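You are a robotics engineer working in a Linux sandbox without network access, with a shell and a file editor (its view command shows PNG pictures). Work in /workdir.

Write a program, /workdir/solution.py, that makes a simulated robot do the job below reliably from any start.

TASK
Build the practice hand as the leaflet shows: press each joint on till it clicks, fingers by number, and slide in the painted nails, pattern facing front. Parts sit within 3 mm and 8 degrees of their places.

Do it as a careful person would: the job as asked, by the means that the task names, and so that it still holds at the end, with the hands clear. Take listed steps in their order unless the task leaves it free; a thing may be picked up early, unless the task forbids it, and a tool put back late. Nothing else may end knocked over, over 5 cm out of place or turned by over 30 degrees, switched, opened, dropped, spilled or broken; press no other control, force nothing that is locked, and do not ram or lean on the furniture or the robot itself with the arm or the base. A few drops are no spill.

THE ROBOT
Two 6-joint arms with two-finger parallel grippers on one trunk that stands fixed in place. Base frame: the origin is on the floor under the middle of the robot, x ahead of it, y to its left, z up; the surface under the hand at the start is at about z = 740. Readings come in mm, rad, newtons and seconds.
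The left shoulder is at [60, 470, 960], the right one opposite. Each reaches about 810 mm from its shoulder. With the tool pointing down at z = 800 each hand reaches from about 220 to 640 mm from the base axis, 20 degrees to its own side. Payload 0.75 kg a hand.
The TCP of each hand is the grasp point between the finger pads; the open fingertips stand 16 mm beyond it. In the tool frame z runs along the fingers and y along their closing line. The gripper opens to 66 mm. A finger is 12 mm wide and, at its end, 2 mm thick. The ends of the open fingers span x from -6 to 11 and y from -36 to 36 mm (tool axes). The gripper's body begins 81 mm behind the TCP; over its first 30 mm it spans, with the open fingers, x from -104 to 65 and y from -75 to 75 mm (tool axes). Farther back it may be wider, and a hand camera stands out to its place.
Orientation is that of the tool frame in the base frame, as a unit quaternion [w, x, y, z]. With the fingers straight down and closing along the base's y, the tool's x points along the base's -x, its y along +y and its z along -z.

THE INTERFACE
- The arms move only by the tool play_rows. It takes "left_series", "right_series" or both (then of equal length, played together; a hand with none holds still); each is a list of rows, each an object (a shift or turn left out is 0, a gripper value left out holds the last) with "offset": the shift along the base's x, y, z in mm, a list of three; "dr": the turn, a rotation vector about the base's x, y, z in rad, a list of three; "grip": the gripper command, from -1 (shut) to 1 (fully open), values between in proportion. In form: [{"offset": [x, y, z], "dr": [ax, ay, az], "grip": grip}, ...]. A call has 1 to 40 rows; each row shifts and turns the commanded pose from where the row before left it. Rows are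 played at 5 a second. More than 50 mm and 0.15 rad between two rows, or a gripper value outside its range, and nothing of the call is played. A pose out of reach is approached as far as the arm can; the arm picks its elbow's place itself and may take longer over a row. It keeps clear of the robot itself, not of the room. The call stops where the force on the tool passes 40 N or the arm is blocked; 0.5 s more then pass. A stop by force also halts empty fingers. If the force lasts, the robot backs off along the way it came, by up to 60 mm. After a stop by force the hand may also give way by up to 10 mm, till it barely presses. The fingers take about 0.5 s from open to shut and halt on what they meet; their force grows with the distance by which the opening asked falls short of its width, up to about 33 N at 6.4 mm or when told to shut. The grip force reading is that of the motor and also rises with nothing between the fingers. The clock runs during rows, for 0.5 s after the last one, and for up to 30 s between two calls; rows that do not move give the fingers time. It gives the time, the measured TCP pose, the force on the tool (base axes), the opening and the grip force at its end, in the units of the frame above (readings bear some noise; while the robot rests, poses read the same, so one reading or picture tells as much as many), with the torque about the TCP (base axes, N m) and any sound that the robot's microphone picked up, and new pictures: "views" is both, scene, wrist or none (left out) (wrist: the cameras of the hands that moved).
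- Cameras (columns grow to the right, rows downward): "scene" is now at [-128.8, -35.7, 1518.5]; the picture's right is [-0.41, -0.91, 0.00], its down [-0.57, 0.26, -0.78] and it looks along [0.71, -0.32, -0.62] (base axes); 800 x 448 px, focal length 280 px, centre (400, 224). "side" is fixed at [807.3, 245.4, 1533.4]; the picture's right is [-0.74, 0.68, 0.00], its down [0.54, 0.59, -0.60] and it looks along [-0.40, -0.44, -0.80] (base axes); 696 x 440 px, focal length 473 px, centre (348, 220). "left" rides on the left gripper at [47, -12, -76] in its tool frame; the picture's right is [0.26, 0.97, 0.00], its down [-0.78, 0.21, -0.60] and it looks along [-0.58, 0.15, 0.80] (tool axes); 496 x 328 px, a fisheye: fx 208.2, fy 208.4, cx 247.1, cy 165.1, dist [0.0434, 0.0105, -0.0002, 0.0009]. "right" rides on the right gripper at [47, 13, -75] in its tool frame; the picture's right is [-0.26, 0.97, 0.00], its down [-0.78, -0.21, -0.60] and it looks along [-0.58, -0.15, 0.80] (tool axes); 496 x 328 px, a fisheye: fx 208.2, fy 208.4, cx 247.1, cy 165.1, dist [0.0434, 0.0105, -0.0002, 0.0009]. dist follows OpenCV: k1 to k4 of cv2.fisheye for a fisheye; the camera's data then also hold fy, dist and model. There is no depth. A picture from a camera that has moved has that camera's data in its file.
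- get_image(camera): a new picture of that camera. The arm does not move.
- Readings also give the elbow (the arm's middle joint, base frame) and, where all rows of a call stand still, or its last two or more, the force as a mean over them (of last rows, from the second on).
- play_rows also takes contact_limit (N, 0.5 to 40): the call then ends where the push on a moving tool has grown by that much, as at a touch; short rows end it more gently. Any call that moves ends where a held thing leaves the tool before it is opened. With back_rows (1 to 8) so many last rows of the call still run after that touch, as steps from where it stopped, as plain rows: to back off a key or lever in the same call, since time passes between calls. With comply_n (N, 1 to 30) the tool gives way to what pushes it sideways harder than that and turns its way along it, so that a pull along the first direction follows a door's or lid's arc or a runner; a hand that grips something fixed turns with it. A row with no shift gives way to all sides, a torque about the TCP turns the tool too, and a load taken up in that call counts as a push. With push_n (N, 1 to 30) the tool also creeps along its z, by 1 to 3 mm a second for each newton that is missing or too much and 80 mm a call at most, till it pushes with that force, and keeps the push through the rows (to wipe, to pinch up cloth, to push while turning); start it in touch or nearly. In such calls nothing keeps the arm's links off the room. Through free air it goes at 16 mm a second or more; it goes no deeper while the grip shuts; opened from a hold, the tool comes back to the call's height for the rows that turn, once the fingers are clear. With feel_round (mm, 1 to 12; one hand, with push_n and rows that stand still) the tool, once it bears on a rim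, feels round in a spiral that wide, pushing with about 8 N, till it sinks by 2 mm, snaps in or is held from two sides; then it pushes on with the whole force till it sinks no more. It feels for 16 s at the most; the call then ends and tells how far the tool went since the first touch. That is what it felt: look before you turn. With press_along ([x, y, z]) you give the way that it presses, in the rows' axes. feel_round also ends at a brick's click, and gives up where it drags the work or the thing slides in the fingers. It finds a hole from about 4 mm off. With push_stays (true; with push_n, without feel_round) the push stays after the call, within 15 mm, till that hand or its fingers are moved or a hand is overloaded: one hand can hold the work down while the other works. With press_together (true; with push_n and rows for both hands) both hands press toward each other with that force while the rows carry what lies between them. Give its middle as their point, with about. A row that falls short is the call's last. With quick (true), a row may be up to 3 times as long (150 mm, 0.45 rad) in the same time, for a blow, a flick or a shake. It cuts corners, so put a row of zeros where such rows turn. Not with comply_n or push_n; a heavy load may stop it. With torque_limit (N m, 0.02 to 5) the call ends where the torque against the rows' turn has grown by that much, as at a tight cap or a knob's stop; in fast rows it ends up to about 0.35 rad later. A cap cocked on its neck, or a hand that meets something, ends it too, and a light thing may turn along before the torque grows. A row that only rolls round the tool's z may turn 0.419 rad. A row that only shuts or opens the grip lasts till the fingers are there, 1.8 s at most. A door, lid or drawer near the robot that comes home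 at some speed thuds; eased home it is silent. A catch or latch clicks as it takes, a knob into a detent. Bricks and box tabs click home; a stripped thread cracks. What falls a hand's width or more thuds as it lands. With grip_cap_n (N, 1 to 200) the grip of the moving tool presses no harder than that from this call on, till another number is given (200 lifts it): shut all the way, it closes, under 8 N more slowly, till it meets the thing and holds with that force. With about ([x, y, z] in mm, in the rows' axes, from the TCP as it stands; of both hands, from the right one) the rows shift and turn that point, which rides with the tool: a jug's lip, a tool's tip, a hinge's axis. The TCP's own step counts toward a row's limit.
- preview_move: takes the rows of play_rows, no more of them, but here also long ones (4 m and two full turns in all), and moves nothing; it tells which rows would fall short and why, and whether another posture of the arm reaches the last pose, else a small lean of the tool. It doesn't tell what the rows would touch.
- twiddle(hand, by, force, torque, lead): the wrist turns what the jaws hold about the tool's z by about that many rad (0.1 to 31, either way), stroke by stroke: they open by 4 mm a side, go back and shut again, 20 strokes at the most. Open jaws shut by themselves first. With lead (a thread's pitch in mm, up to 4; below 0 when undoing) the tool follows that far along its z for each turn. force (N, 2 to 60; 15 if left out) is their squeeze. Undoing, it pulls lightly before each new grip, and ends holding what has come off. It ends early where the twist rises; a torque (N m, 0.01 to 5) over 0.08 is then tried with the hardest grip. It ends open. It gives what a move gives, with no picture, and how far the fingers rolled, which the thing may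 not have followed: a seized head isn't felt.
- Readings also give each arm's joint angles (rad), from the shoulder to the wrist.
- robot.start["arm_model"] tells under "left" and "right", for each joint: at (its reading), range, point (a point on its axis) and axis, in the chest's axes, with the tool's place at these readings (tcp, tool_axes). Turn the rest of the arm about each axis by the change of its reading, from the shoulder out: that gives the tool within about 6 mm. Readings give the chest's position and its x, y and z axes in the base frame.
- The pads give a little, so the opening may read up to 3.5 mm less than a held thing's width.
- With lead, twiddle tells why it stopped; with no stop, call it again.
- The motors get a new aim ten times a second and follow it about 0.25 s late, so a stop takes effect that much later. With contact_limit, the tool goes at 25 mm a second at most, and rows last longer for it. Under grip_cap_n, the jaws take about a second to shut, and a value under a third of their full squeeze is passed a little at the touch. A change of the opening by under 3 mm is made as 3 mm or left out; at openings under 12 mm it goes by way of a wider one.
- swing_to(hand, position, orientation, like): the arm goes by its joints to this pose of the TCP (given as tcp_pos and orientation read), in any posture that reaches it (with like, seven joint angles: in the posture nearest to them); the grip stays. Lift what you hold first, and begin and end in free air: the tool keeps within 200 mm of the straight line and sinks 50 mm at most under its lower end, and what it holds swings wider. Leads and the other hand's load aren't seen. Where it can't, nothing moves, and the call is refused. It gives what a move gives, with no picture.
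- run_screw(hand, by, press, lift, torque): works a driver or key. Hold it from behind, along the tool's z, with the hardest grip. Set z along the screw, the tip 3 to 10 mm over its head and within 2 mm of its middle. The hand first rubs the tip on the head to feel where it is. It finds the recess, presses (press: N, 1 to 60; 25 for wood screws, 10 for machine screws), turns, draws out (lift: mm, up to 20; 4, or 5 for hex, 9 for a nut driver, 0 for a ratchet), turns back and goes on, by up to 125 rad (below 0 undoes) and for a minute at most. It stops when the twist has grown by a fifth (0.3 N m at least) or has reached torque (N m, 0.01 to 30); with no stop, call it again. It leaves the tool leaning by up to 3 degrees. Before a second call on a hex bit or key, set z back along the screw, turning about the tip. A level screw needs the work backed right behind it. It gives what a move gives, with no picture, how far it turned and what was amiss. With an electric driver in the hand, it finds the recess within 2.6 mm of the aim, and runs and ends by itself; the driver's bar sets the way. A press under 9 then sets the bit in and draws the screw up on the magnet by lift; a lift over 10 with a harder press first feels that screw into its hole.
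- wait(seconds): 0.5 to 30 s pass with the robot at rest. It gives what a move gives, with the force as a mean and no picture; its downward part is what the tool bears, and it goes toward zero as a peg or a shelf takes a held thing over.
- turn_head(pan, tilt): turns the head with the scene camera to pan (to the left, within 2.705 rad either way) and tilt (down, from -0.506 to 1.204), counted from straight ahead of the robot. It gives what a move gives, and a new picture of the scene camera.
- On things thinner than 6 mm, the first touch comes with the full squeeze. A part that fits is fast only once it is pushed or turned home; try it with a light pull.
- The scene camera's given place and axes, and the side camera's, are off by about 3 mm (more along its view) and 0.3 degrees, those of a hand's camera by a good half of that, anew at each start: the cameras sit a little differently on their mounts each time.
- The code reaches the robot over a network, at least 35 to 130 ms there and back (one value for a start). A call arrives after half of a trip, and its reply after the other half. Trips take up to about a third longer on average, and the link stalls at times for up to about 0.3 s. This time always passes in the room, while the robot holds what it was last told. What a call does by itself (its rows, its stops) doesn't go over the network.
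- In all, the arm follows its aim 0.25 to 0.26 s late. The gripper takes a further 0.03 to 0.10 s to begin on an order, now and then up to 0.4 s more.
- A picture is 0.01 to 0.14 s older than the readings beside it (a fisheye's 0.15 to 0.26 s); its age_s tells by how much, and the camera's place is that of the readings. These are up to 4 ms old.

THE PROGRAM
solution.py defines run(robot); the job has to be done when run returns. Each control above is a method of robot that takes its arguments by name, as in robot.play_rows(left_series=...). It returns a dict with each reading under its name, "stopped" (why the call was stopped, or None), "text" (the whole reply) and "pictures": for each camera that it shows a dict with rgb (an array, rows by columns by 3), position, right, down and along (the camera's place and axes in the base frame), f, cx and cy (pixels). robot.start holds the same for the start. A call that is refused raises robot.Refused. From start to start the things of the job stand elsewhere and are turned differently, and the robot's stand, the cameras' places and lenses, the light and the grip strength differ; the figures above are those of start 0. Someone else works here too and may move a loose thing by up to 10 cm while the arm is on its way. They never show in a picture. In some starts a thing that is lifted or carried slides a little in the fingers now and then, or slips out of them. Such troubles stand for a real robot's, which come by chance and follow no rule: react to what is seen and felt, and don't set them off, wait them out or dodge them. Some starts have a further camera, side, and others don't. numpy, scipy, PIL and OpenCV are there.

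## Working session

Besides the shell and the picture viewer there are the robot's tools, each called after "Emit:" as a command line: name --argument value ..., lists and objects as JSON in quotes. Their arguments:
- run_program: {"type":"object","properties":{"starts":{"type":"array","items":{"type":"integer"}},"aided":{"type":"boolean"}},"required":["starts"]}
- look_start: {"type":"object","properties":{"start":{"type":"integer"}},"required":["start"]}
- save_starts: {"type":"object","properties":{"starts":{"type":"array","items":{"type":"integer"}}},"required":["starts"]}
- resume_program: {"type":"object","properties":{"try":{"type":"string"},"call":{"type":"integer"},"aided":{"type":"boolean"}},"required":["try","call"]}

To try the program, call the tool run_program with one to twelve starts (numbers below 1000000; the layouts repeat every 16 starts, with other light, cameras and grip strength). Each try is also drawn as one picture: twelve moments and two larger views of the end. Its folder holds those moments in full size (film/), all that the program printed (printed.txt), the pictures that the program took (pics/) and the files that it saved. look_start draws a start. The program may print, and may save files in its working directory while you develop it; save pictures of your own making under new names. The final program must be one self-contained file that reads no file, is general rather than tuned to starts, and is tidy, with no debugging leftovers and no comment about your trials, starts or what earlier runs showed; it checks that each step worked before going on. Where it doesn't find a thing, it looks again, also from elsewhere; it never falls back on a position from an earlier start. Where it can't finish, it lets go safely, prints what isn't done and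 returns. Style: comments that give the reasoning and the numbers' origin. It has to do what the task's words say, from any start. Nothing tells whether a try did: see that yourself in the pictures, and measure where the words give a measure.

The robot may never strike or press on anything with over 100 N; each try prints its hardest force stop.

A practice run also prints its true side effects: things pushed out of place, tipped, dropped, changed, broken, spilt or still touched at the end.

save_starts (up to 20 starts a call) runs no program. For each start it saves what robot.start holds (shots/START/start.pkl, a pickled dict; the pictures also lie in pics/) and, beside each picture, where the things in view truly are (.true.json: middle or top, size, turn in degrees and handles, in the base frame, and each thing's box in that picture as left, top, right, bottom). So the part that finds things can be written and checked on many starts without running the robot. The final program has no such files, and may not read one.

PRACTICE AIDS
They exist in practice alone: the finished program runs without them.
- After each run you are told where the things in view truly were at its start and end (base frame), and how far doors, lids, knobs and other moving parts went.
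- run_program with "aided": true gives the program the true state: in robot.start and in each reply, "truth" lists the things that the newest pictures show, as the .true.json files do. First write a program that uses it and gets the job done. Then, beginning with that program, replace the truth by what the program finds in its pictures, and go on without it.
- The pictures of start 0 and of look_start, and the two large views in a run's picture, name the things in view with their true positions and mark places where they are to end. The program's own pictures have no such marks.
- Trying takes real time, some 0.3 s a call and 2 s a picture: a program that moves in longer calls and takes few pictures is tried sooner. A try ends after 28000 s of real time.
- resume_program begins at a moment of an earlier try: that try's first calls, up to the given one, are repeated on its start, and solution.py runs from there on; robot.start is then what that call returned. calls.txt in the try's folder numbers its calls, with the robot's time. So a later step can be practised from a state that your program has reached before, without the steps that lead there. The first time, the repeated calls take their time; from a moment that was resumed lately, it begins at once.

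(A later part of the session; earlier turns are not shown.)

View /workdir/runs/052_start32/film.png

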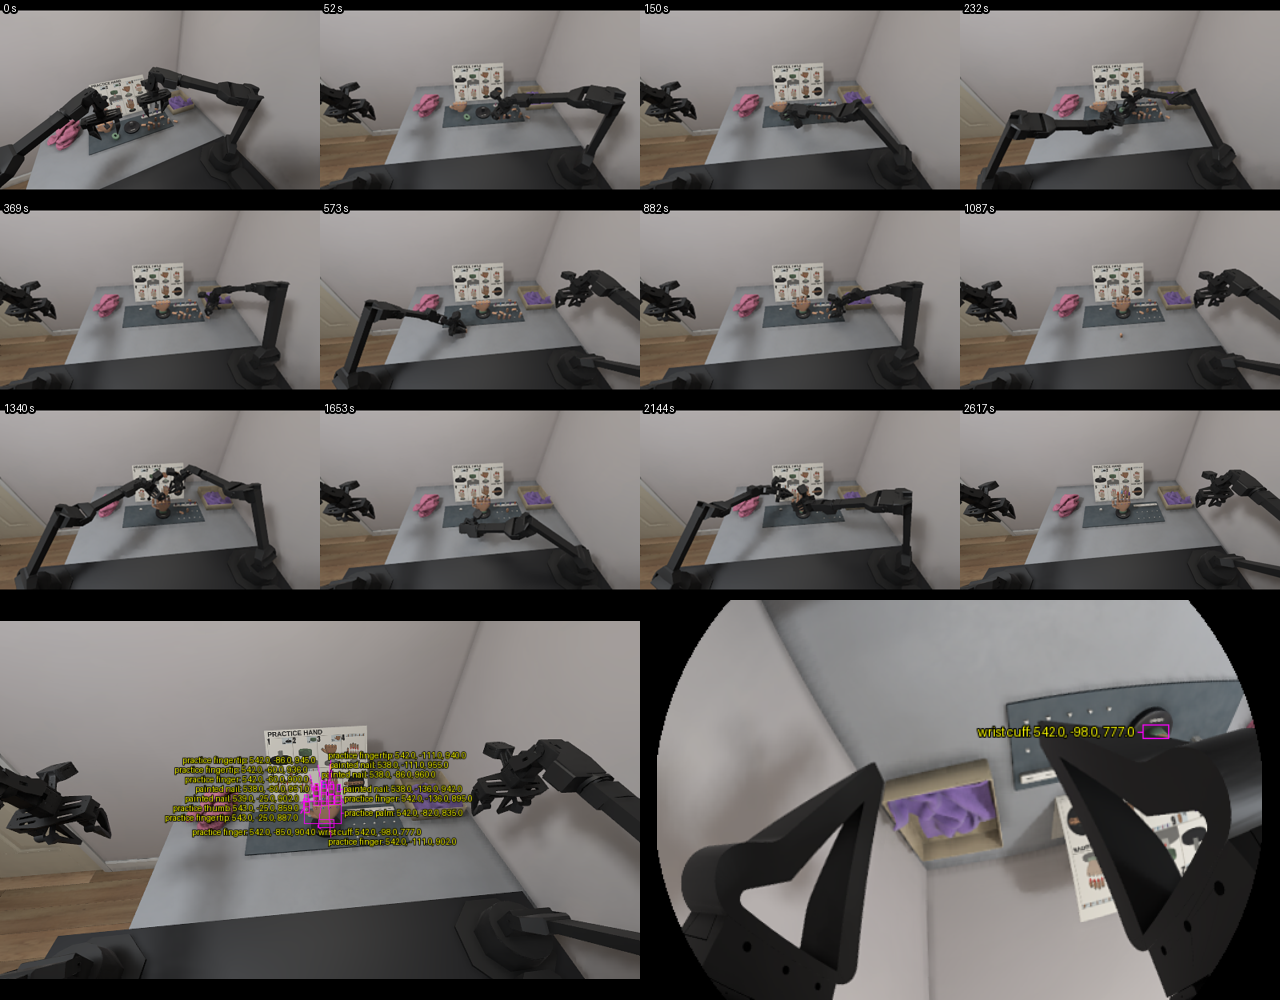

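```bash
cd /workdir; cat dev/n.sh; dev/n.sh 052_start32 0 2000 | grep -v "^\[[0-9]*\] \(to\|bear\|seat\|miss\|watch\|in hand\|gripped\|put\|found\|check\) " | cut -c1-170
```

```text
#!/bin/bash
# n.sh run from to [all]
awk -v a=$2 -v b=$3 -F'[][]' '$2>=a && $2<=b' /workdir/runs/$1/notes.txt | { if [ -z "$4" ]; then grep -v "^\[[0-9]*\]    \(look\|spot\|locate\)" ; else cat; fi; } | sed 's/  */ /g; s/\[ /[/g; s/ \]/]/g' | cut -c1-190
[42] ===== cuff t=130
[42] cuff [502.5 29.4 758.7] right 2.7 az28 t37H [-7.6 -0. 17.3]
[59] cuff [345. -160. 750.8] right 0.1 az89 t37 [2. -0. 21.5]
[93] on cuff [0.4 0.4 -1.5 0.9 0.8 -0.6]
[96] ===== palm t=240
[96] palm [590. 75.5 790.1] left 3.6 az-89 t52 [-1. 0. 73.2]
[114] palm [390. -60. 782.6] right 0.2 az89 t37 [-0.4 0. 73.3]
[150] TEXT ['heard: snap'] None
[151] on palm [0.1 -0.8 0.3 0.4 0. 0.7] click
[154] ===== finger 1 t=352
[154] finger 1 [468.8 -428. 748.5] right 5.8 az125 t3 [0. 11. 17.5]
[157] replan 0.0 3.0 [1.3 1.3 -1.3 -2.1 3.3 -1.3]
[157] finger 1 [469.4 -427.1 747.5] right 6.2 az33 t0 [0.8 13.2 14.3] makeshift
[159] replan 0.0 inf [8.3 -8.8 -7.8 46.7 45.9 -3.5]
[159] finger 1 [469.6 -427. 747.4] right 6.2 az79 t0 [12.3 4.7 14.4] makeshift
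[175] finger 1 [345. -60. 748.9] right 3.2 az90 t53 [8.2 4.7 20.7]
[178] replan 0.0 inf [6.7 1.1 -3.8 -1.8 58.1 -0.3]
[178] finger 1 [343.6 -59.1 749.3] right 3.2 az88 t43H [0. 5.3 30.3]
[180] replan 0.0 inf [1.1 2.8 -4.4 7.8 -3.3 1.]
[180] finger 1 [344.7 -55.7 747.2] right 6.2 az-97 t0 [1.2 13.2 13.7] makeshift
[196] finger 1 [345. -60. 748.9] right 3.2 az90 t53 [0. 9.4 26.7]
[212] finger 1 [345. 40. 753.9] left 0.8 az-135 t52 [-1.7 -0.5 19.8]
[235] TEXT ['left hand out of reach, approached as far as the arm can: row 1 (row 1: joint 2 at its end (1 is at the shoulder); short by 5.0 mm and 0.0 rad)'] None
[235] TROUBLE the left hand was stopped: out of reach
[237] ===== finger 1 t=544
[245] finger 1 [390. 40. 753.9] left 0.7 az-90 t52 [-1.7 -0.5 19.8]
[281] TEXT ['heard: snap'] None
[282] on finger 1 [0.3 1. 0.5 0.6 -0.4 0.7] click
[285] ===== finger 2 t=634
[285] finger 2 [476.3 -205.9 769.8] right 0.8 az0 t45 [-0. -1.1 40.7]
[320] TEXT ['heard: snap'] None
[321] on finger 2 [-0.1 -0.3 0.9 0.5 0.8 -0.3] click
[324] ===== finger 3 t=704
[324] finger 3 [475.9 -366.2 774.4] right 0.7 az74 t30 [-0.5 0.1 28.1]
[364] TEXT ['heard: snap'] None
[365] on finger 3 [0.3 -0.4 0.8 0.5 0.2 -1.] click
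[368] ===== finger 4 t=787
[368] finger 4 [476.2 -246.1 771.8] right 0.2 az89 t37 [0.2 -0. 20.1]
[412] TEXT ['heard: snap'] None
[413] on finger 4 [-0.3 -0.5 0.9 0.5 0.9 1.] click
[416] ===== finger 5 t=872
[416] finger 5 [476.1 -286.1 765.4] right 0.0 az73 t30 [-0.5 0.1 20.1]
[446] TEXT ['heard: snap'] None
[447] on finger 5 [-0. 0.4 0.5 0.1 -0.4 0.2] click
[450] ===== tip 1 t=935
[450] tip [526.7 -180.4 757.7] right 5.0 az64 t30H [-0. -7.8 11.5]
[453] replan 0.0 inf [-2.2 0.3 0.2 -2.8 -16.1 0.7]
[453] tip [526.6 -180.5 758.5] right 6.3 az70 t30H [3.2 -9.4 12.1] makeshift
[469] tip [345. -60. 748.8] left 5.6 az-90 t53 [2.4 -9.1 26.7]
[472] replan 0.2 inf [0.7 2.1 -18.5 -1.8 -169.3 -1.1]
[472] tip [347.3 -58. 748.8] right 6.2 az106 t0 [-1. 12.9 17.7] makeshift
[475] replan 0.0 3.4 [2.8 -0.4 -1.4 -3. 13.8 -0.1]
[475] tip [347. -59.2 747.8] right 6.2 az44 t0 [2.1 13. 17.] makeshift
[491] tip [390. -60. 748.8] left 5.2 az-30 t30H [0. 7.8 28.5]
[508] tip [345. -60. 757.6] right 2.7 az90 t60 [-0. -7.8 28.5]
[553] TEXT ['heard: snap'] None
[555] on tip 1 [0.4 -0.8 0.7 0.4 1. -2.7] click
[558] ===== tip 5 t=1178
[558] tip [548.9 -341.7 756.8] right 2.9 az-86 t30H [0. 7.8 22.5]
[562] gone tip [548.9 -341.7 756.8]
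[562] TROUBLE the tip is not where it was
[564] ===== tip 5 t=1196
[572] tip [574.6 -299.6 756.8] right 7.0 az162 t0 [3.9 12.9 18.5] makeshift
[588] tip [390. -60. 748.8] right 2.6 az90 t45 [0. 10.3 19.3]
[608] tip [390. -60. 757.6] right 0.1 az0 t37 [0.2 -0. 20.1]
[639] held up [-0.5 -0.1 19.5] [0.1 -0.5 -0. -0.8 0.5 -0.2]
[641] REFUSED 4.0
[643] TEXT ['stopped in row 20 (right hand): the held thing left the tool; the commanded pose is now the measured one'] stopped in row 20 (right hand): the held
[643] TROUBLE the right hand was stopped: stopped in row 20 (right hand): the held thing left the tool; the commanded pose is now the measured one
[645] ===== tip 5 t=1376
[654] tip [662.6 -341. 747.5] right 7.1 az-2 t20 [-0.2 13.3 19.4] makeshift
[671] tip [390. -60. 748.8] right 2.6 az-14 t38H [0. 6.5 29.5]
[673] TROUBLE the tip is not where it was
[675] ===== tip 5 t=1451
[684] tip [526.4 -237.5 756.6] right 6.6 az35 t0 [1.1 13. 25.1] makeshift
[701] tip [390. -260. 748.8] right 2.6 az90 t45 [0. 10.3 19.3]
[717] tip [390. -260. 757.6] right 0.1 az-15 t37 [0.2 -0. 20.1]
[755] held up [0.3 -0.1 13.8] [0.2 0.3 -0. -0.1 2.3 1.1]
[757] REFUSED 2.0
[765] ===== tip 5 t=1646
[765] tip [393. -66.5 748.1] right 4.3 az-46 t47 [0. 10.3 19.3]
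[781] tip [390. -260. 757.6] right 0.1 az-15 t37 [0.2 -0. 20.1]
[817] TEXT ['heard: snap'] None
[818] on tip 5 [0.1 0.6 0.8 0.1 -0.7 -0.9] click
[821] ===== tip 2 t=1754
[821] tip [390. 40. 757.6] right 0.6 az14 t45 [1.1 -0. 20.]
[859] TEXT ['heard: snap'] None
[860] on tip 2 [0.6 -0.1 1.4 -0.1 0.6 1.3] click
[863] ===== tip 4 t=1836
[863] tip [381. -175.5 748.2] right 3.8 az60 t40H [-0. -6.5 23.5]
[866] replan 0.9 inf [-1.5 0.1 1. -3.7 -1.8 -1.5]
[866] tip [379.8 -176. 748.9] right 5.3 az-31 t4 [-0. -11. 10.5]
[868] replan 0.0 6.5 [2.8 -1.6 -0.3 9. 15.6 0.9]
[868] tip [379.7 -175.9 748.9] right 4.3 az58 t38H [1.7 -6.3 29.5]
[884] tip [345. -160. 757.6] right 0.3 az165 t45 [1.1 -0. 20.]
[886] replan 0.0 inf [1.6 1.2 0.1 0. -0.2 22.8]
[886] tip [346.6 -159.2 757.8] right 0.7 az-172 t37 [0.2 -0. 20.1]
[920] TEXT ['heard: snap'] None
[921] on tip 4 [-0.3 -0.1 0.2 0.2 0.2 0.2] click
[924] ===== tip 3 t=1970
[924] tip [539.3 -286.2 765.9] right 0.7 az89 t37 [0.2 -0. 20.1]
[955] TEXT ['heard: snap'] None
[956] on tip 3 [0.4 -0.5 0.4 -0.2 0.5 3.1] click
[959] ===== nail 1 t=2036
[959] nail 1 [606.1 -286.1 769.] right 9.9 az89 t45 [4.6 -0. 41.5]
[995] on nail 2 [-0.1 -0.1 -2.3 0.9 -0.4 -0.6] meanwhile
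[998] nail 1 [539.8 -56.7 949.8] left 3.1 az-91 t75 [-8.8 0. 38.]
[1033] on nail 1 [0.4 1.2 0.3 0.9 -0.5 0.1]
[1037] confirm nail 1 1.0 [0.1 0.4 -0.7 -1.6 -0.1 -0.3]
[1037] ===== nail 2 t=2171
[1037] nail 2 [606. -366.1 769.] right 5.1 az89 t15 [-0.8 0. 42.6]
[1067] on nail [0.5 0.3 0.3 0.1 -0. 0.4] meanwhile
[1070] nail 2 [606.1 -286.1 769.] right 1.6 az89 t45 [4.6 -0. 41.5]
[1113] again [0.3 1.1 -3.8 2.2 0.4 0.2]
[1117] on nail 2 [0.5 0.1 -0.5 -0.3 0.4 -0.5]
[1121] confirm nail 2 1.0 [0.1 -0.4 -0.7 -2.4 0.1 -0.6]
[1121] ===== nail 4 t=2322
[1121] nail 4 [606.2 -206.1 769.] right 0.5 az89 t45 [4.6 -0. 41.5]
[1155] on nail 4 [0.5 0. -0.7 1.1 0.4 -0.7]
[1159] confirm nail 4 1.0 [0. -0.1 -0.7 -1.5 -0.3 -1.1]
[1159] ===== nail 3 t=2388
[1159] nail 3 [606.1 -246.1 769.] right 0.6 az89 t45 [4.6 -0. 41.5]
[1194] on nail 3 [-0.1 -0.1 -0.4 1.5 2.2 0.9]
[1198] confirm nail 3 1.0 [0.3 0.3 -0.6 0.6 0.5 0.1]
[1198] ===== nail 5 t=2456
[1198] nail 5 [606. -326.1 769.] right 3.1 az89 t15 [-0.8 0. 42.6]
[1231] on nail [-0.3 0.2 -0.5 1.4 0.4 1.1] meanwhile
[1234] nail 5 [606.1 -286.1 769.] right 0.1 az89 t37 [3.2 -0. 42.1]
[1270] on nail 5 [0.4 -0.1 0.5 0.2 -0. -1.8]
[1274] confirm nail 5 1.0 [0.2 0.5 -0.6 -0.8 0.3 0.5]
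[1280] confirm nail 1 1.0 [0.3 0.1 -0.8 -0.1 0.1 -0.1]
[1280] confirm nail 2 1.0 [-0.2 -0. -0.5 0.2 0.6 -0.]
[1280] confirm nail 4 1.0 [0.1 -0. -0.4 0.2 0.2 -0.1]
[1280] confirm nail 3 1.0 [0.1 -0. -0.1 0.1 0.3 -0.]
[1280] confirm nail 5 1.0 [0.1 -0. -0.1 -0. -0.3 0.1]
```

```bash
cd /workdir; dev/n.sh 052_start37 0 2000 | grep -v "^\[[0-9]*\] \(to\|bear\|seat\|miss\|watch\|in hand\|gripped\|put\|found\|check\|confirm\) " | grep -v "heard: snap" | cut -c1-150
```

```text
[42] ===== cuff t=128
[42] cuff [481.8 78.2 758.8] left 3.6 az-62 t15 [-1.3 0. 21.6]
[58] cuff [390. 40. 750.8] right 1.1 az14 t37 [2. -0. 21.5]
[97] on cuff [0.1 -0.3 0.4 0.2 0.7 -0.4]
[100] ===== palm t=241
[100] palm [593.7 122.6 790.2] left 3.2 az-90 t45 [-0.4 0. 73.3]
[118] palm [390. 40. 782.6] right 0.6 az89 t45 [0.4 -0. 73.3]
[159] on palm [-0. -0.6 -0.2 0.4 0.6 -1.1] click
[162] ===== finger 1 t=355
[162] finger 1 [406.3 -307. 749.7] right 3.6 az170 t27H [3.9 6.7 28.5]
[165] replan 1.0 inf [-0.4 -5.7 -4.7 41.3 -0.4 -1.]
[165] finger 1 [406.1 -307.3 748.3] right 6.2 az57 t0 [12.5 4. 14.5] makeshift
[181] finger 1 [390. -60. 748.9] right 2.6 az-30 t30H [2. 7.5 28.5]
[197] finger 1 [345. 40. 753.9] left 0.1 az-135 t37 [-0.2 -0.1 20.1]
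[241] on finger 1 [0.8 0.6 0.2 -0.1 0.4 -1.2] click
[244] ===== finger 2 t=521
[244] finger 2 [478.1 -157.9 769.7] right 1.6 az0 t60 [-0. -2.6 27.5]
[284] on finger 2 [-0.2 0.1 0.8 0.6 0.7 1.5] click
[287] ===== finger 3 t=602
[287] finger 3 [476.6 -317.9 774.5] right 1.4 az59 t37 [3.3 -1.9 32.9]
[329] on finger 3 [0.6 0.1 0.8 1. -0.2 -0.7] click
[332] ===== finger 4 t=688
[332] finger 4 [477.7 -198. 771.8] right 0.5 az89 t45 [1.1 -0. 20.]
[370] on finger 4 [-0.3 -0.3 0.7 0.3 0.2 0.1] click
[373] ===== finger 5 t=762
[373] finger 5 [477.3 -238. 765.4] right 0.1 az74 t37 [0.2 -0.1 20.1]
[411] on finger 5 [-0.1 -0.3 0.1 -0.7 -0.1 1.4] click
[414] ===== tip 1 t=835
[414] tip [574.3 -203.1 757.] right 5.2 az40 t29H [0. 7.8 28.5]
[419] replan 0.9 inf [-1. 1.9 -0.4 -14.3 -12. 1.4]
[419] tip [574.8 -202.9 757.] right 5.3 az34 t29H [2. 7.5 28.5]
[437] tip [345. 40. 757.6] left 0.8 az-135 t52 [-1.8 0. 19.8]
[472] held up [0.1 -0.1 22.9] [0.1 0.1 0. 2.9 2.4 0.1]
[474] REFUSED 2.0
[482] ===== tip 1 t=972
[482] tip [636.2 -224. 756.8] right 9.0 az-10 t20 [2.9 13.4 17.5] makeshift
[502] tip [390. -60. 748.8] right 3.9 az75 t53 [0. 9.4 20.7]
[518] tip [345. -160. 757.6] left 1.4 az-90 t52 [-1.8 0. 19.8]
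[592] on tip 1 [0.2 1.9 0.5 0.3 -0.2 -0.2] click
[595] ===== tip 5 t=1196
[595] tip [554.3 -341.8 757.2] right 6.8 az-75 t12s [2.7 12.9 23.9] makeshift
[618] tip [390. -60. 748.8] right 2.8 az-14 t38H [0. 6.5 23.5]
[634] tip [390. -60. 757.6] right 0.3 az0 t45 [1.1 -0. 20.]
[677] on tip 5 [0.6 2. 0.6 0.9 1. -0.5] click
[680] ===== tip 2 t=1365
[680] tip [390. 40. 757.6] left 2.3 az-90 t60 [-2.6 0. 25.5]
[720] held up [-0.2 -0.3 7.8] [0.3 -0.2 -0. 2.1 0.5 0.7]
[751] on tip 2 [-1.8 -1.2 0. -1.7 0.7 -1.3] click
[754] ===== tip 4 t=1486
[754] tip [513.4 -377.8 749.4] right 7.0 az-96 t30 [-1.9 12.7 3.] makeshift
[773] tip [390. 40. 748.8] left 3.7 az-89 t53 [-2.4 9.1 26.7]
[776] replan 0.2 3.3 [3.1 5.9 -0.6 -0.4 -4.6 1.7]
[776] tip [394.2 45.8 748.3] left 6.2 az165 t0 [-4.4 12.3 17.5] makeshift
[778] replan 0.0 3.9 [3.2 -0.2 -1.1 -2.1 15.5 -1.2]
[778] tip [393.8 45.2 747.7] left 6.2 az160 t0 [-0.9 13.1 17.1] makeshift
[794] tip [345. 40. 748.8] left 3.7 az-134 t45 [-2.7 9.9 25.3]
[796] replan 0.2 inf [3.2 -0.5 0.2 8. 6.5 -0.2]
[796] tip [347. 41. 748.9] left 4.8 az-129 t37H [0. 6.5 29.5]
[815] tip [345. -60. 757.6] right 1.2 az149 t52 [1.8 -0. 19.8]
[818] replan 0.4 7.0 [1.4 -3. 0.1 0.1 -0.1 8.2]
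[818] tip [346.3 -63.2 757.7] right 2.6 az158 t45 [1.1 -0. 20.]
[859] on tip 4 [-0.4 -0. 0.3 0.9 0.6 -1.5] click
[862] ===== tip 3 t=1723
[862] tip [540.5 -238.5 765.8] right 3.7 az-1 t0 [0. 3.5 19.]
[879] tip [345. -60. 757.6] right 1.8 az104 t52 [1.8 -0. 19.8]
[916] on tip 3 [-1.1 0.3 0.2 0.5 1.2 -0.] click
[919] ===== nail 1 t=1830
[919] nail 1 [607.4 -238.9 769.] right 8.9 az89 t52 [5.7 -0. 40.9]
[957] on nail 3 [0.4 0.6 -0.3 1.4 -0.4 -1.1] meanwhile
[960] nail 1 [544.5 -33.8 958.7] left 1.2 az-90 t68 [-8. 0. 39.]
[994] on nail 1 [-0.9 -1.1 -0.5 0.7 -0.9 1.5]
[998] ===== nail 2 t=1968
[998] nail 2 [606.7 -318.9 769.] right 8.6 az89 t15 [-0.8 0. 42.6]
[1031] again [-0.9 1.1 -4.4 -0. 1.1 0.8]
[1034] on nail [1.3 -0.2 0.2 0.1 0.2 -0.4] meanwhile
[1037] nail 2 [607.4 -238.9 769.] right 9.6 az89 t45 [4.6 -0. 41.5]
[1072] on nail 5 [1. -0.3 0.4 1.4 0.6 -2.8] meanwhile
[1075] nail 2 [545.4 -84.6 940.8] right 5.0 az90 t60 [6.9 -0. 40.]
[1115] on nail 2 [-0.4 0.4 -1.1 0.9 1.7 -0.7]
[1119] ===== nail 4 t=2183
[1119] nail 4 [608. -158.9 769.] right 1.8 az89 t45 [4.6 -0. 41.5]
[1152] on nail 4 [-0.3 0.6 0.5 1. 0.6 -0.3]
[1156] ===== nail 3 t=2247
[1156] nail 3 [607.7 -198.9 769.] right 1.8 az89 t52 [5.7 -0. 40.9]
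[1191] on nail 3 [-0.3 -0.1 1. 0.1 -0.8 1.9]
[1195] ===== nail 5 t=2317
[1195] nail 5 [607.1 -278.9 769.] right 5.0 az89 t15 [-0.8 0. 42.6]
[1229] on nail [1.4 0.1 1.1 1.1 -1.1 0.5] meanwhile
[1232] nail 5 [607.4 -238.9 769.] right 1.0 az89 t45 [4.6 -0. 41.5]
[1263] on nail 5 [0.5 0.1 0.3 0.5 -0.7 0.8]
```

```bash
cd /workdir; dev/n.sh 052_start32 654 684 all | cut -c1-170; dev/n.sh 052_start32 450 475 all | cut -c1-170
```

```text
[654] look l board 154/173 stand 52/52 palm 19/24 [0.6 -0.7 0.3 0.1 0. 0.2] stand [-0.2 -0.5 -0.9]
[654] spot [382. -174.] tip 166 0.89, tip 154 0.86, tip 105 0.82
[654] found tip [381. -175.5 748.2] lying
[654] tip [662.6 -341. 747.5] right 7.1 az-2 t20 [-0.2 13.3 19.4] makeshift
[657] look r board 55/63 [0.5 -0.3 -0.1 0.2 0.1 0.1] stand [-0.2 -0.5 -0.9]
[657] locate tip 30/45 [-0.3 0.1 0.4 -3.1 0.8 -0.4] [16, 13, -19, -8, -26, -1, -3, -6, 2, -2, -9, -26]
[662] gripped 18.2 [-0.5 0.6 0. 0.1 0.3 -1.2] [0. -0.7 2.7]
[664] look r board 54/64 [-0. -0.3 0.1 -0. -0. -0.1] stand [-0.2 -0.5 -0.9]
[664] locate tip 26/77 FAILED [-0.4 0.3 0.6 -1.5 -5.2 135.9] [-61, -60, -74, -53, -57, -65, -56, -73, -72, -74, -78, -44, -49]
[664] locate tip 37/78 FAILED [7.1 5.2 6.2 5.1 -23.3 11.3] [-47, -52, -61, -69, -64, -98, -36, -36, -47, -48, -41, -27, -73, -46]
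[664] in hand [-0.5 0. 0.2 -0. -0.3 -0.]
[666] look r board 16/16 [0.7 -0. -0.1 -0.1 -0. -0.1] stand [-0.2 -0.5 -0.9]
[666] locate tip 21/82 FAILED [0. -0.6 -0.4 5.2 -5.9 2.9]
[666] locate tip 38/77 FAILED [7.7 6.9 5.5 7.5 -23.1 14.2] [-64, -43, -59, -70, -72, -62, -38, -51, -67, -74, -61, -35, -88, -75]
[669] put [-1. -0.4 0. 0.7 -1.3 -0.3] [1.2 0.7 4.8] at [390. -60. 748.8] az146 t21 lying
[671] tip [390. -60. 748.8] right 2.6 az-14 t38H [0. 6.5 29.5]
[673] look r board 46/46 stand 17/18 [0. 0. -0. -0.1 -0. 0.1] stand [-0.2 -0.5 -0.9]
[673] locate tip 7/46 FAILED [2. 0. -4.6 -4. 3.2 0.3] [-35, -113, -79, -61, -76, -74, -43, -35, -39, -40, -70, -61, -35]
[673] TROUBLE the tip is not where it was
[675] ===== tip 5 t=1451
[677] look r board 61/68 stand 52/54 palm 99/124 tip 32/36 finger3 35/38 finger1 29/30 finger2 32/47 finger4 37/45 finger5 34/41 [0.8 -0.2 -1.3 0.1 -0.1 0.1] stand [0.1 -
[679] look r board 136/150 stand 37/37 palm 26/53 tip 25/35 finger1 20/23 finger2 24/40 [0.4 -0.2 -0.6 0. 0. 0.1] stand [0.4 -0.5 -0.4]
[681] look r board 37/37 stand 52/54 palm 80/96 finger3 7/9 [0.5 -0. -0.5 0.1 -0. -0.1] stand [-0.2 -0.7 -0.9]
[684] look l board 153/172 stand 34/34 [0.3 0.1 -0.1 0.1 -0. 0.3] stand [-0.3 -0.6 -0.9]
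[684] spot [394. -68.] tip 102 0.90, tip 94 0.83, tip 83 0.81
[684] found tip [393. -66.5 748.1] lying
[684] tip [526.4 -237.5 756.6] right 6.6 az35 t0 [1.1 13. 25.1] makeshift
[450] look l board 42/55 stand 14/14 palm 123/153 finger3 50/56 finger1 40/42 finger2 28/39 finger4 35/39 finger5 32/37 [-0.2 0.3 0.2 -0.1 0. -0.1] stand [-0.5 -0.9 0.6]
[450] ===== tip 1 t=935
[450] tip [526.7 -180.4 757.7] right 5.0 az64 t30H [-0. -7.8 11.5]
[453] look r board 149/170 stand 48/89 palm 21/24 [0.6 0.3 0.4 0.1 -0.1 -0.] stand [-0.1 -0.8 0.6]
[453] locate tip 54/57 [0.2 0. -0. 3. -0.4 -16.1] [40, 25, 2, -53, 25, 6, 15, 43, 30, 19, 15, 12, 34]
[453] replan 0.0 inf [-2.2 0.3 0.2 -2.8 -16.1 0.7]
[453] tip [526.6 -180.5 758.5] right 6.3 az70 t30H [3.2 -9.4 12.1] makeshift
[455] look r board 145/163 stand 60/91 palm 21/26 [-0.3 -0.2 0.2 0.1 -0. 0.1] stand [0.1 -0.9 0.6]
[455] locate tip 101/107 [-0. 0. -0.2 0. 0.2 4.8] [81, 64, 6, -19, 67, 43, 46, 52, 64, 58, 35, 42]
[455] locate tip 51/54 [0. 0. -0. -0.3 -0. 2.3]
[460] gripped 17.8 [-0.2 0.3 -0.2 0.9 -0.6 -0.7] [2.7 -0.9 4.5]
[462] look r board 73/83 stand 77/91 palm 17/18 [0.2 -0. -0.4 0.1 0. -0.1] stand [0.2 -0.9 0.6]
[462] locate tip 52/60 [0.1 0.1 0.2 0.6 -0.1 6.2] [33, 31, -20, -6, 21, 11, -2, 6, 16, 20, 21, 7]
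[462] in hand [0.1 1.2 -0.2 5.6 -0.5 2.7]
[464] look r board 8/8 stand 15/16 [0.4 0.6 0. 0.1 0. 0.1] stand [0.3 -0.9 0.6]
[464] locate tip 49/64 [-0. 0.1 0. 0. -0. -0.7]
[467] put [1.2 0.8 1.6 0.6 -0.8 -0.8] [-0.2 -2.3 7.1] at [345. -60. 748.8] az86 t28H lying
[469] tip [345. -60. 748.8] left 5.6 az-90 t53 [2.4 -9.1 26.7]
[472] look l board 54/59 stand 35/39 [-0.1 -0.4 0.1 0. -0. 0.1] stand [0.2 -0.9 0.6]
[472] locate tip 44/44 [1.8 0.6 2. -2. 0.6 -169.3] [5, 23, -38, -40, -11, -31, -32, 1, 4, -21, -32, -8, -1]
[472] replan 0.2 inf [0.7 2.1 -18.5 -1.8 -169.3 -1.1]
[472] tip [347.3 -58. 748.8] right 6.2 az106 t0 [-1. 12.9 17.7] makeshift
[475] look r board 43/43 stand 31/33 palm 9/9 [-0.1 0.8 -0.1 -0.1 -0.1 -0.] stand [0.4 -1. 0.6]
[475] locate tip 101/112 [0.1 -0. -1.2 2.2 0.4 14.5] [57, 17, -86, -29, -22, -26, 62, 37, 98, 1, -14, -17, 68]
[475] locate tip 59/61 [0.1 0. 0.1 1. -0.5 -0.7]
[475] replan 0.0 3.4 [2.8 -0.4 -1.4 -3. 13.8 -0.1]
[475] tip [347. -59.2 747.8] right 6.2 az44 t0 [2.1 13. 17.] makeshift
```

```bash
cd /workdir; dev/n.sh 052_start32 212 246 | cut -c1-150; dev/n.sh 052_start37 518 595 | cut -c1-130; dev/n.sh 052_start37 680 752 | cut -c1-130
```

```text
[212] finger 1 [345. 40. 753.9] left 0.8 az-135 t52 [-1.7 -0.5 19.8]
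[220] gripped 16.8 [0.3 -0.5 -0.5 0.2 0.1 0.4] [-5. 4.8 1.9]
[222] in hand [-0.4 0. -0.5 -2.1 -0.9 -0.6]
[225] watch az29 t60 220.0
[228] miss [3.7 -0.5 6.2 -2.1 -0.8 -23.2]
[231] miss [5.7 -5.1 9.1 -0.3 -0.5 2.4]
[234] miss [1. -0.1 5.2 0.1 -0.7 -0.7]
[235] TEXT ['left hand out of reach, approached as far as the arm can: row 1 (row 1: joint 2 at its end (1 is at the shoulder); short by 5.0 mm and 0.
[235] TROUBLE the left hand was stopped: out of reach
[237] ===== finger 1 t=544
[243] put [-0.2 -0.6 -0.7 0.7 0.5 1.3] [-3.6 4.5 2.6] at [390. 40. 753.9] az-115 t51
[245] finger 1 [390. 40. 753.9] left 0.7 az-90 t52 [-1.7 -0.5 19.8]
[518] tip [345. -160. 757.6] left 1.4 az-90 t52 [-1.8 0. 19.8]
[526] gripped 16.7 [1.5 -0.5 -0.6 -0.3 -0.5 0.2] [-3.7 5.8 4.2]
[528] in hand [0.3 0.3 -1.1 -1.2 -0.1 -0.7]
[531] watch az14 t72 220.0
[534] miss [2.3 1.9 5.3 -1.6 -0.9 0.]
[537] miss [2.2 1.7 1. 0. 0.2 -0.3]
[549] to 33.5 [-0.2 0. 36.5] [-0.9 0.7 1.8] owed 3.0
[550] to 33.5 [-0.1 0.6 33.6] [0.5 -0.7 2.4] owed 3.1
[551] to 30.6 [-0. 1. 30.7] [1.4 -0.5 1.2] owed 3.3
[552] to 27.7 [1.7 -2. 26.1] [5.7 -3.1 -0.5] owed 1.6
[553] to 23.1 [-1.5 1.3 26.9] [-9. 4.9 -0.2] owed 5.4
[554] to 23.9 [2.2 -2.1 22.6] [8.9 -4. -1.7] owed 4.2
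[555] to 19.6 [-2.4 2.7 17.3] [2. -1. 1.9] owed 1.9
[556] to 14.5 [0.8 -3.1 10.6] [6.9 -3.4 -1.5] owed 0.0
[558] check [3.8 1. 3.9 0.7 0.9 0.4]
[561] miss [-5.3 0.7 -4.6 0.7 0.2 -1.3]
[564] miss [3.6 0.3 1.1 -0.8 -0.2 -0.1]
[570] to 35.6 [-0.6 0.2 35.6] [6.9 -4.5 0.3] owed 0.0
[571] to 32.6 [-1.3 0.3 30.6] [8.5 -5.7 -0.2] owed 0.0
[572] to 27.6 [0.2 0.6 28.8] [6. -3. -0.4] owed 1.2
[573] to 25.8 [-0.1 -0.5 26.3] [4.9 -2.9 0.4] owed 1.7
[574] to 23.3 [0.3 -1. 23.4] [1.4 -1.1 1.1] owed 1.8
[575] to 20.4 [0.5 -1.1 21.3] [-9.3 4.5 -0.1] owed 2.7
[576] to 18.3 [0.1 0.6 18.1] [-7. 4.3 0.8] owed 2.5
[577] to 15.1 [-0.2 1.1 15.] [7.1 -3.4 -1.5] owed 2.3
[579] check [-0.6 -0.2 -0.4 -0.4 0.6 0.9]
[580] to 12.9 [-0.6 0.6 13.6] [5.1 -2.9 -0.6] owed 0.7
[581] to 11.6 [-0.4 0.4 12.6] [6.6 -2.6 0.3] owed 1.7
[582] to 10.6 [-0.1 1. 11.9] [5.3 -3. -0.4] owed 3.0
[583] to 9.9 [-0.2 0.4 10.1] [6.4 -3.6 -0.4] owed 3.2
[584] to 8.1 [-0.2 -0.3 8.5] [6.3 -2. 2.4] owed 0.4
[585] to 6.5 [-0.4 -0. 7.1] [7.1 -0.8 5.2] owed 1.0
[586] to 0.1 [-0.3 2.1 6.8] [-0.2 5.2 9.7] owed 6.8
[587] to 0.0 [0.5 2.3 5.7] [0.6 4.8 12.5] owed 12.5
[588] bear 6.0 [0.2 1.9 5.3] [-7. 5.6 7.9] [0.2 0.6 0.1]
[589] bear 12.0 [0.4 2.5 4.7] [2.5 4.1 13.3] [0.5 0.6 0.]
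[590] bear 18.0 [0.2 2.2 3.7] [-5.1 7.1 17.9] [0.4 -0. 0.3]
[591] TEXT ['heard: snap'] None
[591] bear 24.0 [0.1 2.3 -0.1] [4. 1.7 22.3] [0.9 -0.2 0.1]
[592] on tip 1 [0.2 1.9 0.5 0.3 -0.2 -0.2] click
[595] ===== tip 5 t=1196
[595] tip [554.3 -341.8 757.2] right 6.8 az-75 t12s [2.7 12.9 23.9] makeshift
[680] ===== tip 2 t=1365
[680] tip [390. 40. 757.6] left 2.3 az-90 t60 [-2.6 0. 25.5]
[688] gripped 16.4 [1.4 -0.2 -0.5 -0.8 -0.9 -0.9] [-2.5 2. 2.2]
[690] in hand [0. 0.3 0.3 -1.7 1.6 -1.7]
[693] watch az29 t72 160.0
[696] miss [1.1 4.3 -1.5 0.9 -0. 1.6]
[708] to 14.0 [0.6 0.7 16.8] [2.2 -1.4 2.2] owed 2.7
[709] to 14.5 [-0.1 0.5 14.5] [4.1 -3.4 1.2] owed 2.8
[711] check [-0.7 -0.2 0.4 1.6 1.2 3.3]
[712] to 12.1 [-0.9 0.5 10.1] [10.3 -5.4 -1.3] owed 0.0
[713] to 8.1 [-0. -0. 8.5] [10.4 -5.5 0.7] owed 0.4
[714] to 6.5 [0.1 -0.1 8.4] [9. -4.7 1.3] owed 2.3
[715] to 6.4 [0. 0.2 8.2] [6.4 -2.5 2.2] owed 4.1
[716] to 6.2 [0.2 0.2 7.7] [7.2 -3.1 3.6] owed 5.6
[717] to 5.7 [0.1 0.2 7.7] [5.5 -2. 2.7] owed 7.6
[718] to 5.7 [0.1 0.1 7.7] [5.1 -1.8 2.8] owed 9.6
[720] held up [-0.2 -0.3 7.8] [0.3 -0.2 -0. 2.1 0.5 0.7]
[724] miss [-3. 0.8 -7.2 -0.3 1.1 0.3]
[727] miss [1.3 -0.6 9.6 -0. -0.6 -0.6]
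[730] miss [-0.1 0.8 1.4 -0. -0.4 1.]
[736] to 18.7 [-0.5 -1.3 14.6] [11. -6.8 -1.6] owed 0.0
[738] check [1.8 -0.3 -0.5 -0.8 -2.2 0.5]
[739] to 13.0 [1.2 -0.3 14.9] [-9.9 5.1 -0.8] owed 1.9
[740] to 12.9 [0.9 -1.1 10.7] [5.8 -4.8 0.2] owed 0.0
[741] to 8.7 [0.1 -0.1 7.9] [9.3 -5.9 1.8] owed 0.0
[742] to 5.9 [0.1 -0.1 7.7] [9.2 -5.8 3.4] owed 1.8
[743] to 5.7 [0.2 -0.1 7.5] [8.8 -5.1 3.5] owed 3.6
[744] to 0.5 [0. 0.4 6.7] [3.9 -1.4 7.7] owed 6.3
[745] to 0.0 [0.1 0.7 6.5] [2.4 0.1 11.] owed 12.8
[746] bear 6.0 [-0.3 0. 6.4] [-6.6 5.1 7.8] [0.4 -2. 1.]
[747] bear 12.0 [-0.2 0.2 5.7] [5.7 -2.4 13.3] [0.6 -2. 0.8]
[748] bear 18.0 [-0.2 0.5 4.6] [3.6 -1.1 18.2] [0.9 -2.3 0.5]
[749] bear 24.0 [-0.7 0.6 3.7] [3. -1.2 24.1] [1.1 -2.4 0.6]
[750] TEXT ['heard: snap'] None
[750] bear 29.0 [-0.9 -0.2 -0.8] [-4.9 4.1 25.2] [1.1 -3. 0.3]
[751] on tip 2 [-1.8 -1.2 0. -1.7 0.7 -1.3] click
```

Emit:
run_program --starts '[38,34]' --aided true

```text
start 38: the program ran to its end; ended at 2397 s after 1222 calls; force stops 0; side effects: none; picture: runs/053_start38/film.png
truly, at the start (base frame, mm): wrist cuff middle [476.0, 83.0, 759.0], turned 138.0 degrees; painted nail middle [605.0, -238.0, 769.0], turned -90.0 degrees; painted nail middle [605.0, -318.0, 769.0], turned -90.0 degrees; painted nail middle [605.0, -198.0, 769.0], turned -90.0 degrees; painted nail middle [605.0, -158.0, 769.0], turned -90.0 degrees; painted nail middle [605.0, -278.0, 769.0], turned -90.0 degrees; practice palm middle [588.0, 138.0, 795.0], turned -90.0 degrees; practice thumb middle [398.0, -291.0, 748.0], turned -13.0 degrees; practice fingertip middle [629.0, -181.0, 757.0], turned -15.0 degrees; practice finger middle [475.0, -158.0, 774.0], turned -90.0 degrees; practice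 fingertip middle [459.0, -47.0, 757.0], turned 97.0 degrees; practice finger middle [475.0, -318.0, 779.0], turned -90.0 degrees; practice fingertip middle [518.0, -130.0, 757.0], turned 180.0 degrees; practice finger middle [475.0, -198.0, 776.0], turned -90.0 degrees; practice fingertip middle [636.0, -271.0, 757.0], turned -141.0 degrees; practice finger middle [475.0, -238.0, 770.0], turned -90.0 degrees
truly, at the end (base frame, mm): wrist cuff middle [540.0, -47.0, 777.0], turned -87.0 degrees; painted nail middle [532.0, 26.0, 902.0], turned -88.0 degrees; painted nail middle [533.0, -10.0, 951.0], turned -89.0 degrees; painted nail middle [535.0, -35.0, 960.0], turned -88.0 degrees; painted nail middle [537.0, -61.0, 955.0], turned -89.0 degrees; painted nail middle [538.0, -86.0, 942.0], turned -89.0 degrees; practice palm middle [539.0, -31.0, 835.0], turned -87.0 degrees; practice thumb middle [536.0, 26.0, 859.0], turned -86.0 degrees; practice fingertip middle [536.0, 26.0, 887.0], turned -86.0 degrees; practice finger middle [538.0, -9.0, 900.0], turned -86.0 degrees; practice fingertip middle [538.0, -9.0, 936.0], turned -89.0 degrees; practice finger middle [540.0, -34.0, 904.0], turned -87.0 degrees; practice fingertip middle [539.0, -34.0, 945.0], turned -88.0 degrees; practice finger middle [541.0, -60.0, 902.0], turned -87.0 degrees; practice fingertip middle [541.0, -60.0, 940.0], turned -88.0 degrees; practice finger middle [542.0, -85.0, 895.0], turned -88.0 degrees
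The hand is built.
calls 1222 real 2763 s cpu 141

start 34: the program ran to its end; ended at 2524 s after 1352 calls; force stops 0; side effects: none; picture: runs/053_start34/film.png
truly, at the start (base frame, mm): wrist cuff middle [476.0, 90.0, 759.0], turned -68.0 degrees; painted nail middle [605.0, -238.0, 769.0], turned -90.0 degrees; painted nail middle [605.0, -318.0, 769.0], turned -90.0 degrees; painted nail middle [605.0, -198.0, 769.0], turned -90.0 degrees; painted nail middle [605.0, -158.0, 769.0], turned -90.0 degrees; painted nail middle [605.0, -278.0, 769.0], turned -90.0 degrees; practice palm middle [588.0, 138.0, 795.0], turned -90.0 degrees; practice thumb middle [412.0, -299.0, 748.0], turned 60.0 degrees; practice fingertip middle [557.0, -147.0, 757.0], turned -33.0 degrees; practice finger middle [475.0, -158.0, 774.0], turned -90.0 degrees; practice fingertip middle [590.0, 37.0, 757.0], turned 157.0 degrees; practice finger middle [475.0, -318.0, 779.0], turned -90.0 degrees; practice fingertip middle [550.0, -209.0, 757.0], turned -94.0 degrees; practice finger middle [475.0, -198.0, 776.0], turned -90.0 degrees; practice fingertip middle [696.0, -211.0, 749.0], turned 82.0 degrees; practice finger middle [475.0, -238.0, 770.0], turned -90.0 degrees
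truly, at the end (base frame, mm): wrist cuff middle [546.0, -48.0, 777.0], turned -88.0 degrees; painted nail middle [538.0, 25.0, 902.0], turned -86.0 degrees; painted nail middle [540.0, -11.0, 951.0], turned -83.0 degrees; painted nail middle [541.0, -36.0, 960.0], turned -88.0 degrees; painted nail middle [543.0, -61.0, 955.0], turned -86.0 degrees; painted nail middle [544.0, -87.0, 942.0], turned -86.0 degrees; practice palm middle [545.0, -32.0, 835.0], turned -87.0 degrees; practice thumb middle [542.0, 25.0, 859.0], turned -85.0 degrees; practice fingertip middle [542.0, 25.0, 887.0], turned -86.0 degrees; practice finger middle [544.0, -10.0, 900.0], turned -86.0 degrees; practice fingertip middle [544.0, -10.0, 936.0], turned -86.0 degrees; practice finger middle [545.0, -35.0, 904.0], turned -87.0 degrees; practice fingertip middle [545.0, -35.0, 945.0], turned -89.0 degrees; practice finger middle [547.0, -61.0, 902.0], turned -86.0 degrees; practice fingertip middle [547.0, -61.0, 940.0], turned -86.0 degrees; practice finger middle [548.0, -86.0, 895.0], turned -89.0 degrees
Trouble: the left hand was stopped: stopped in row 3 (left hand): the held thing left the tool; the commanded pose is now the measured one
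Trouble: the tip did not go home
Not done: finger 2
calls 1352 real 3053 s cpu 148
```

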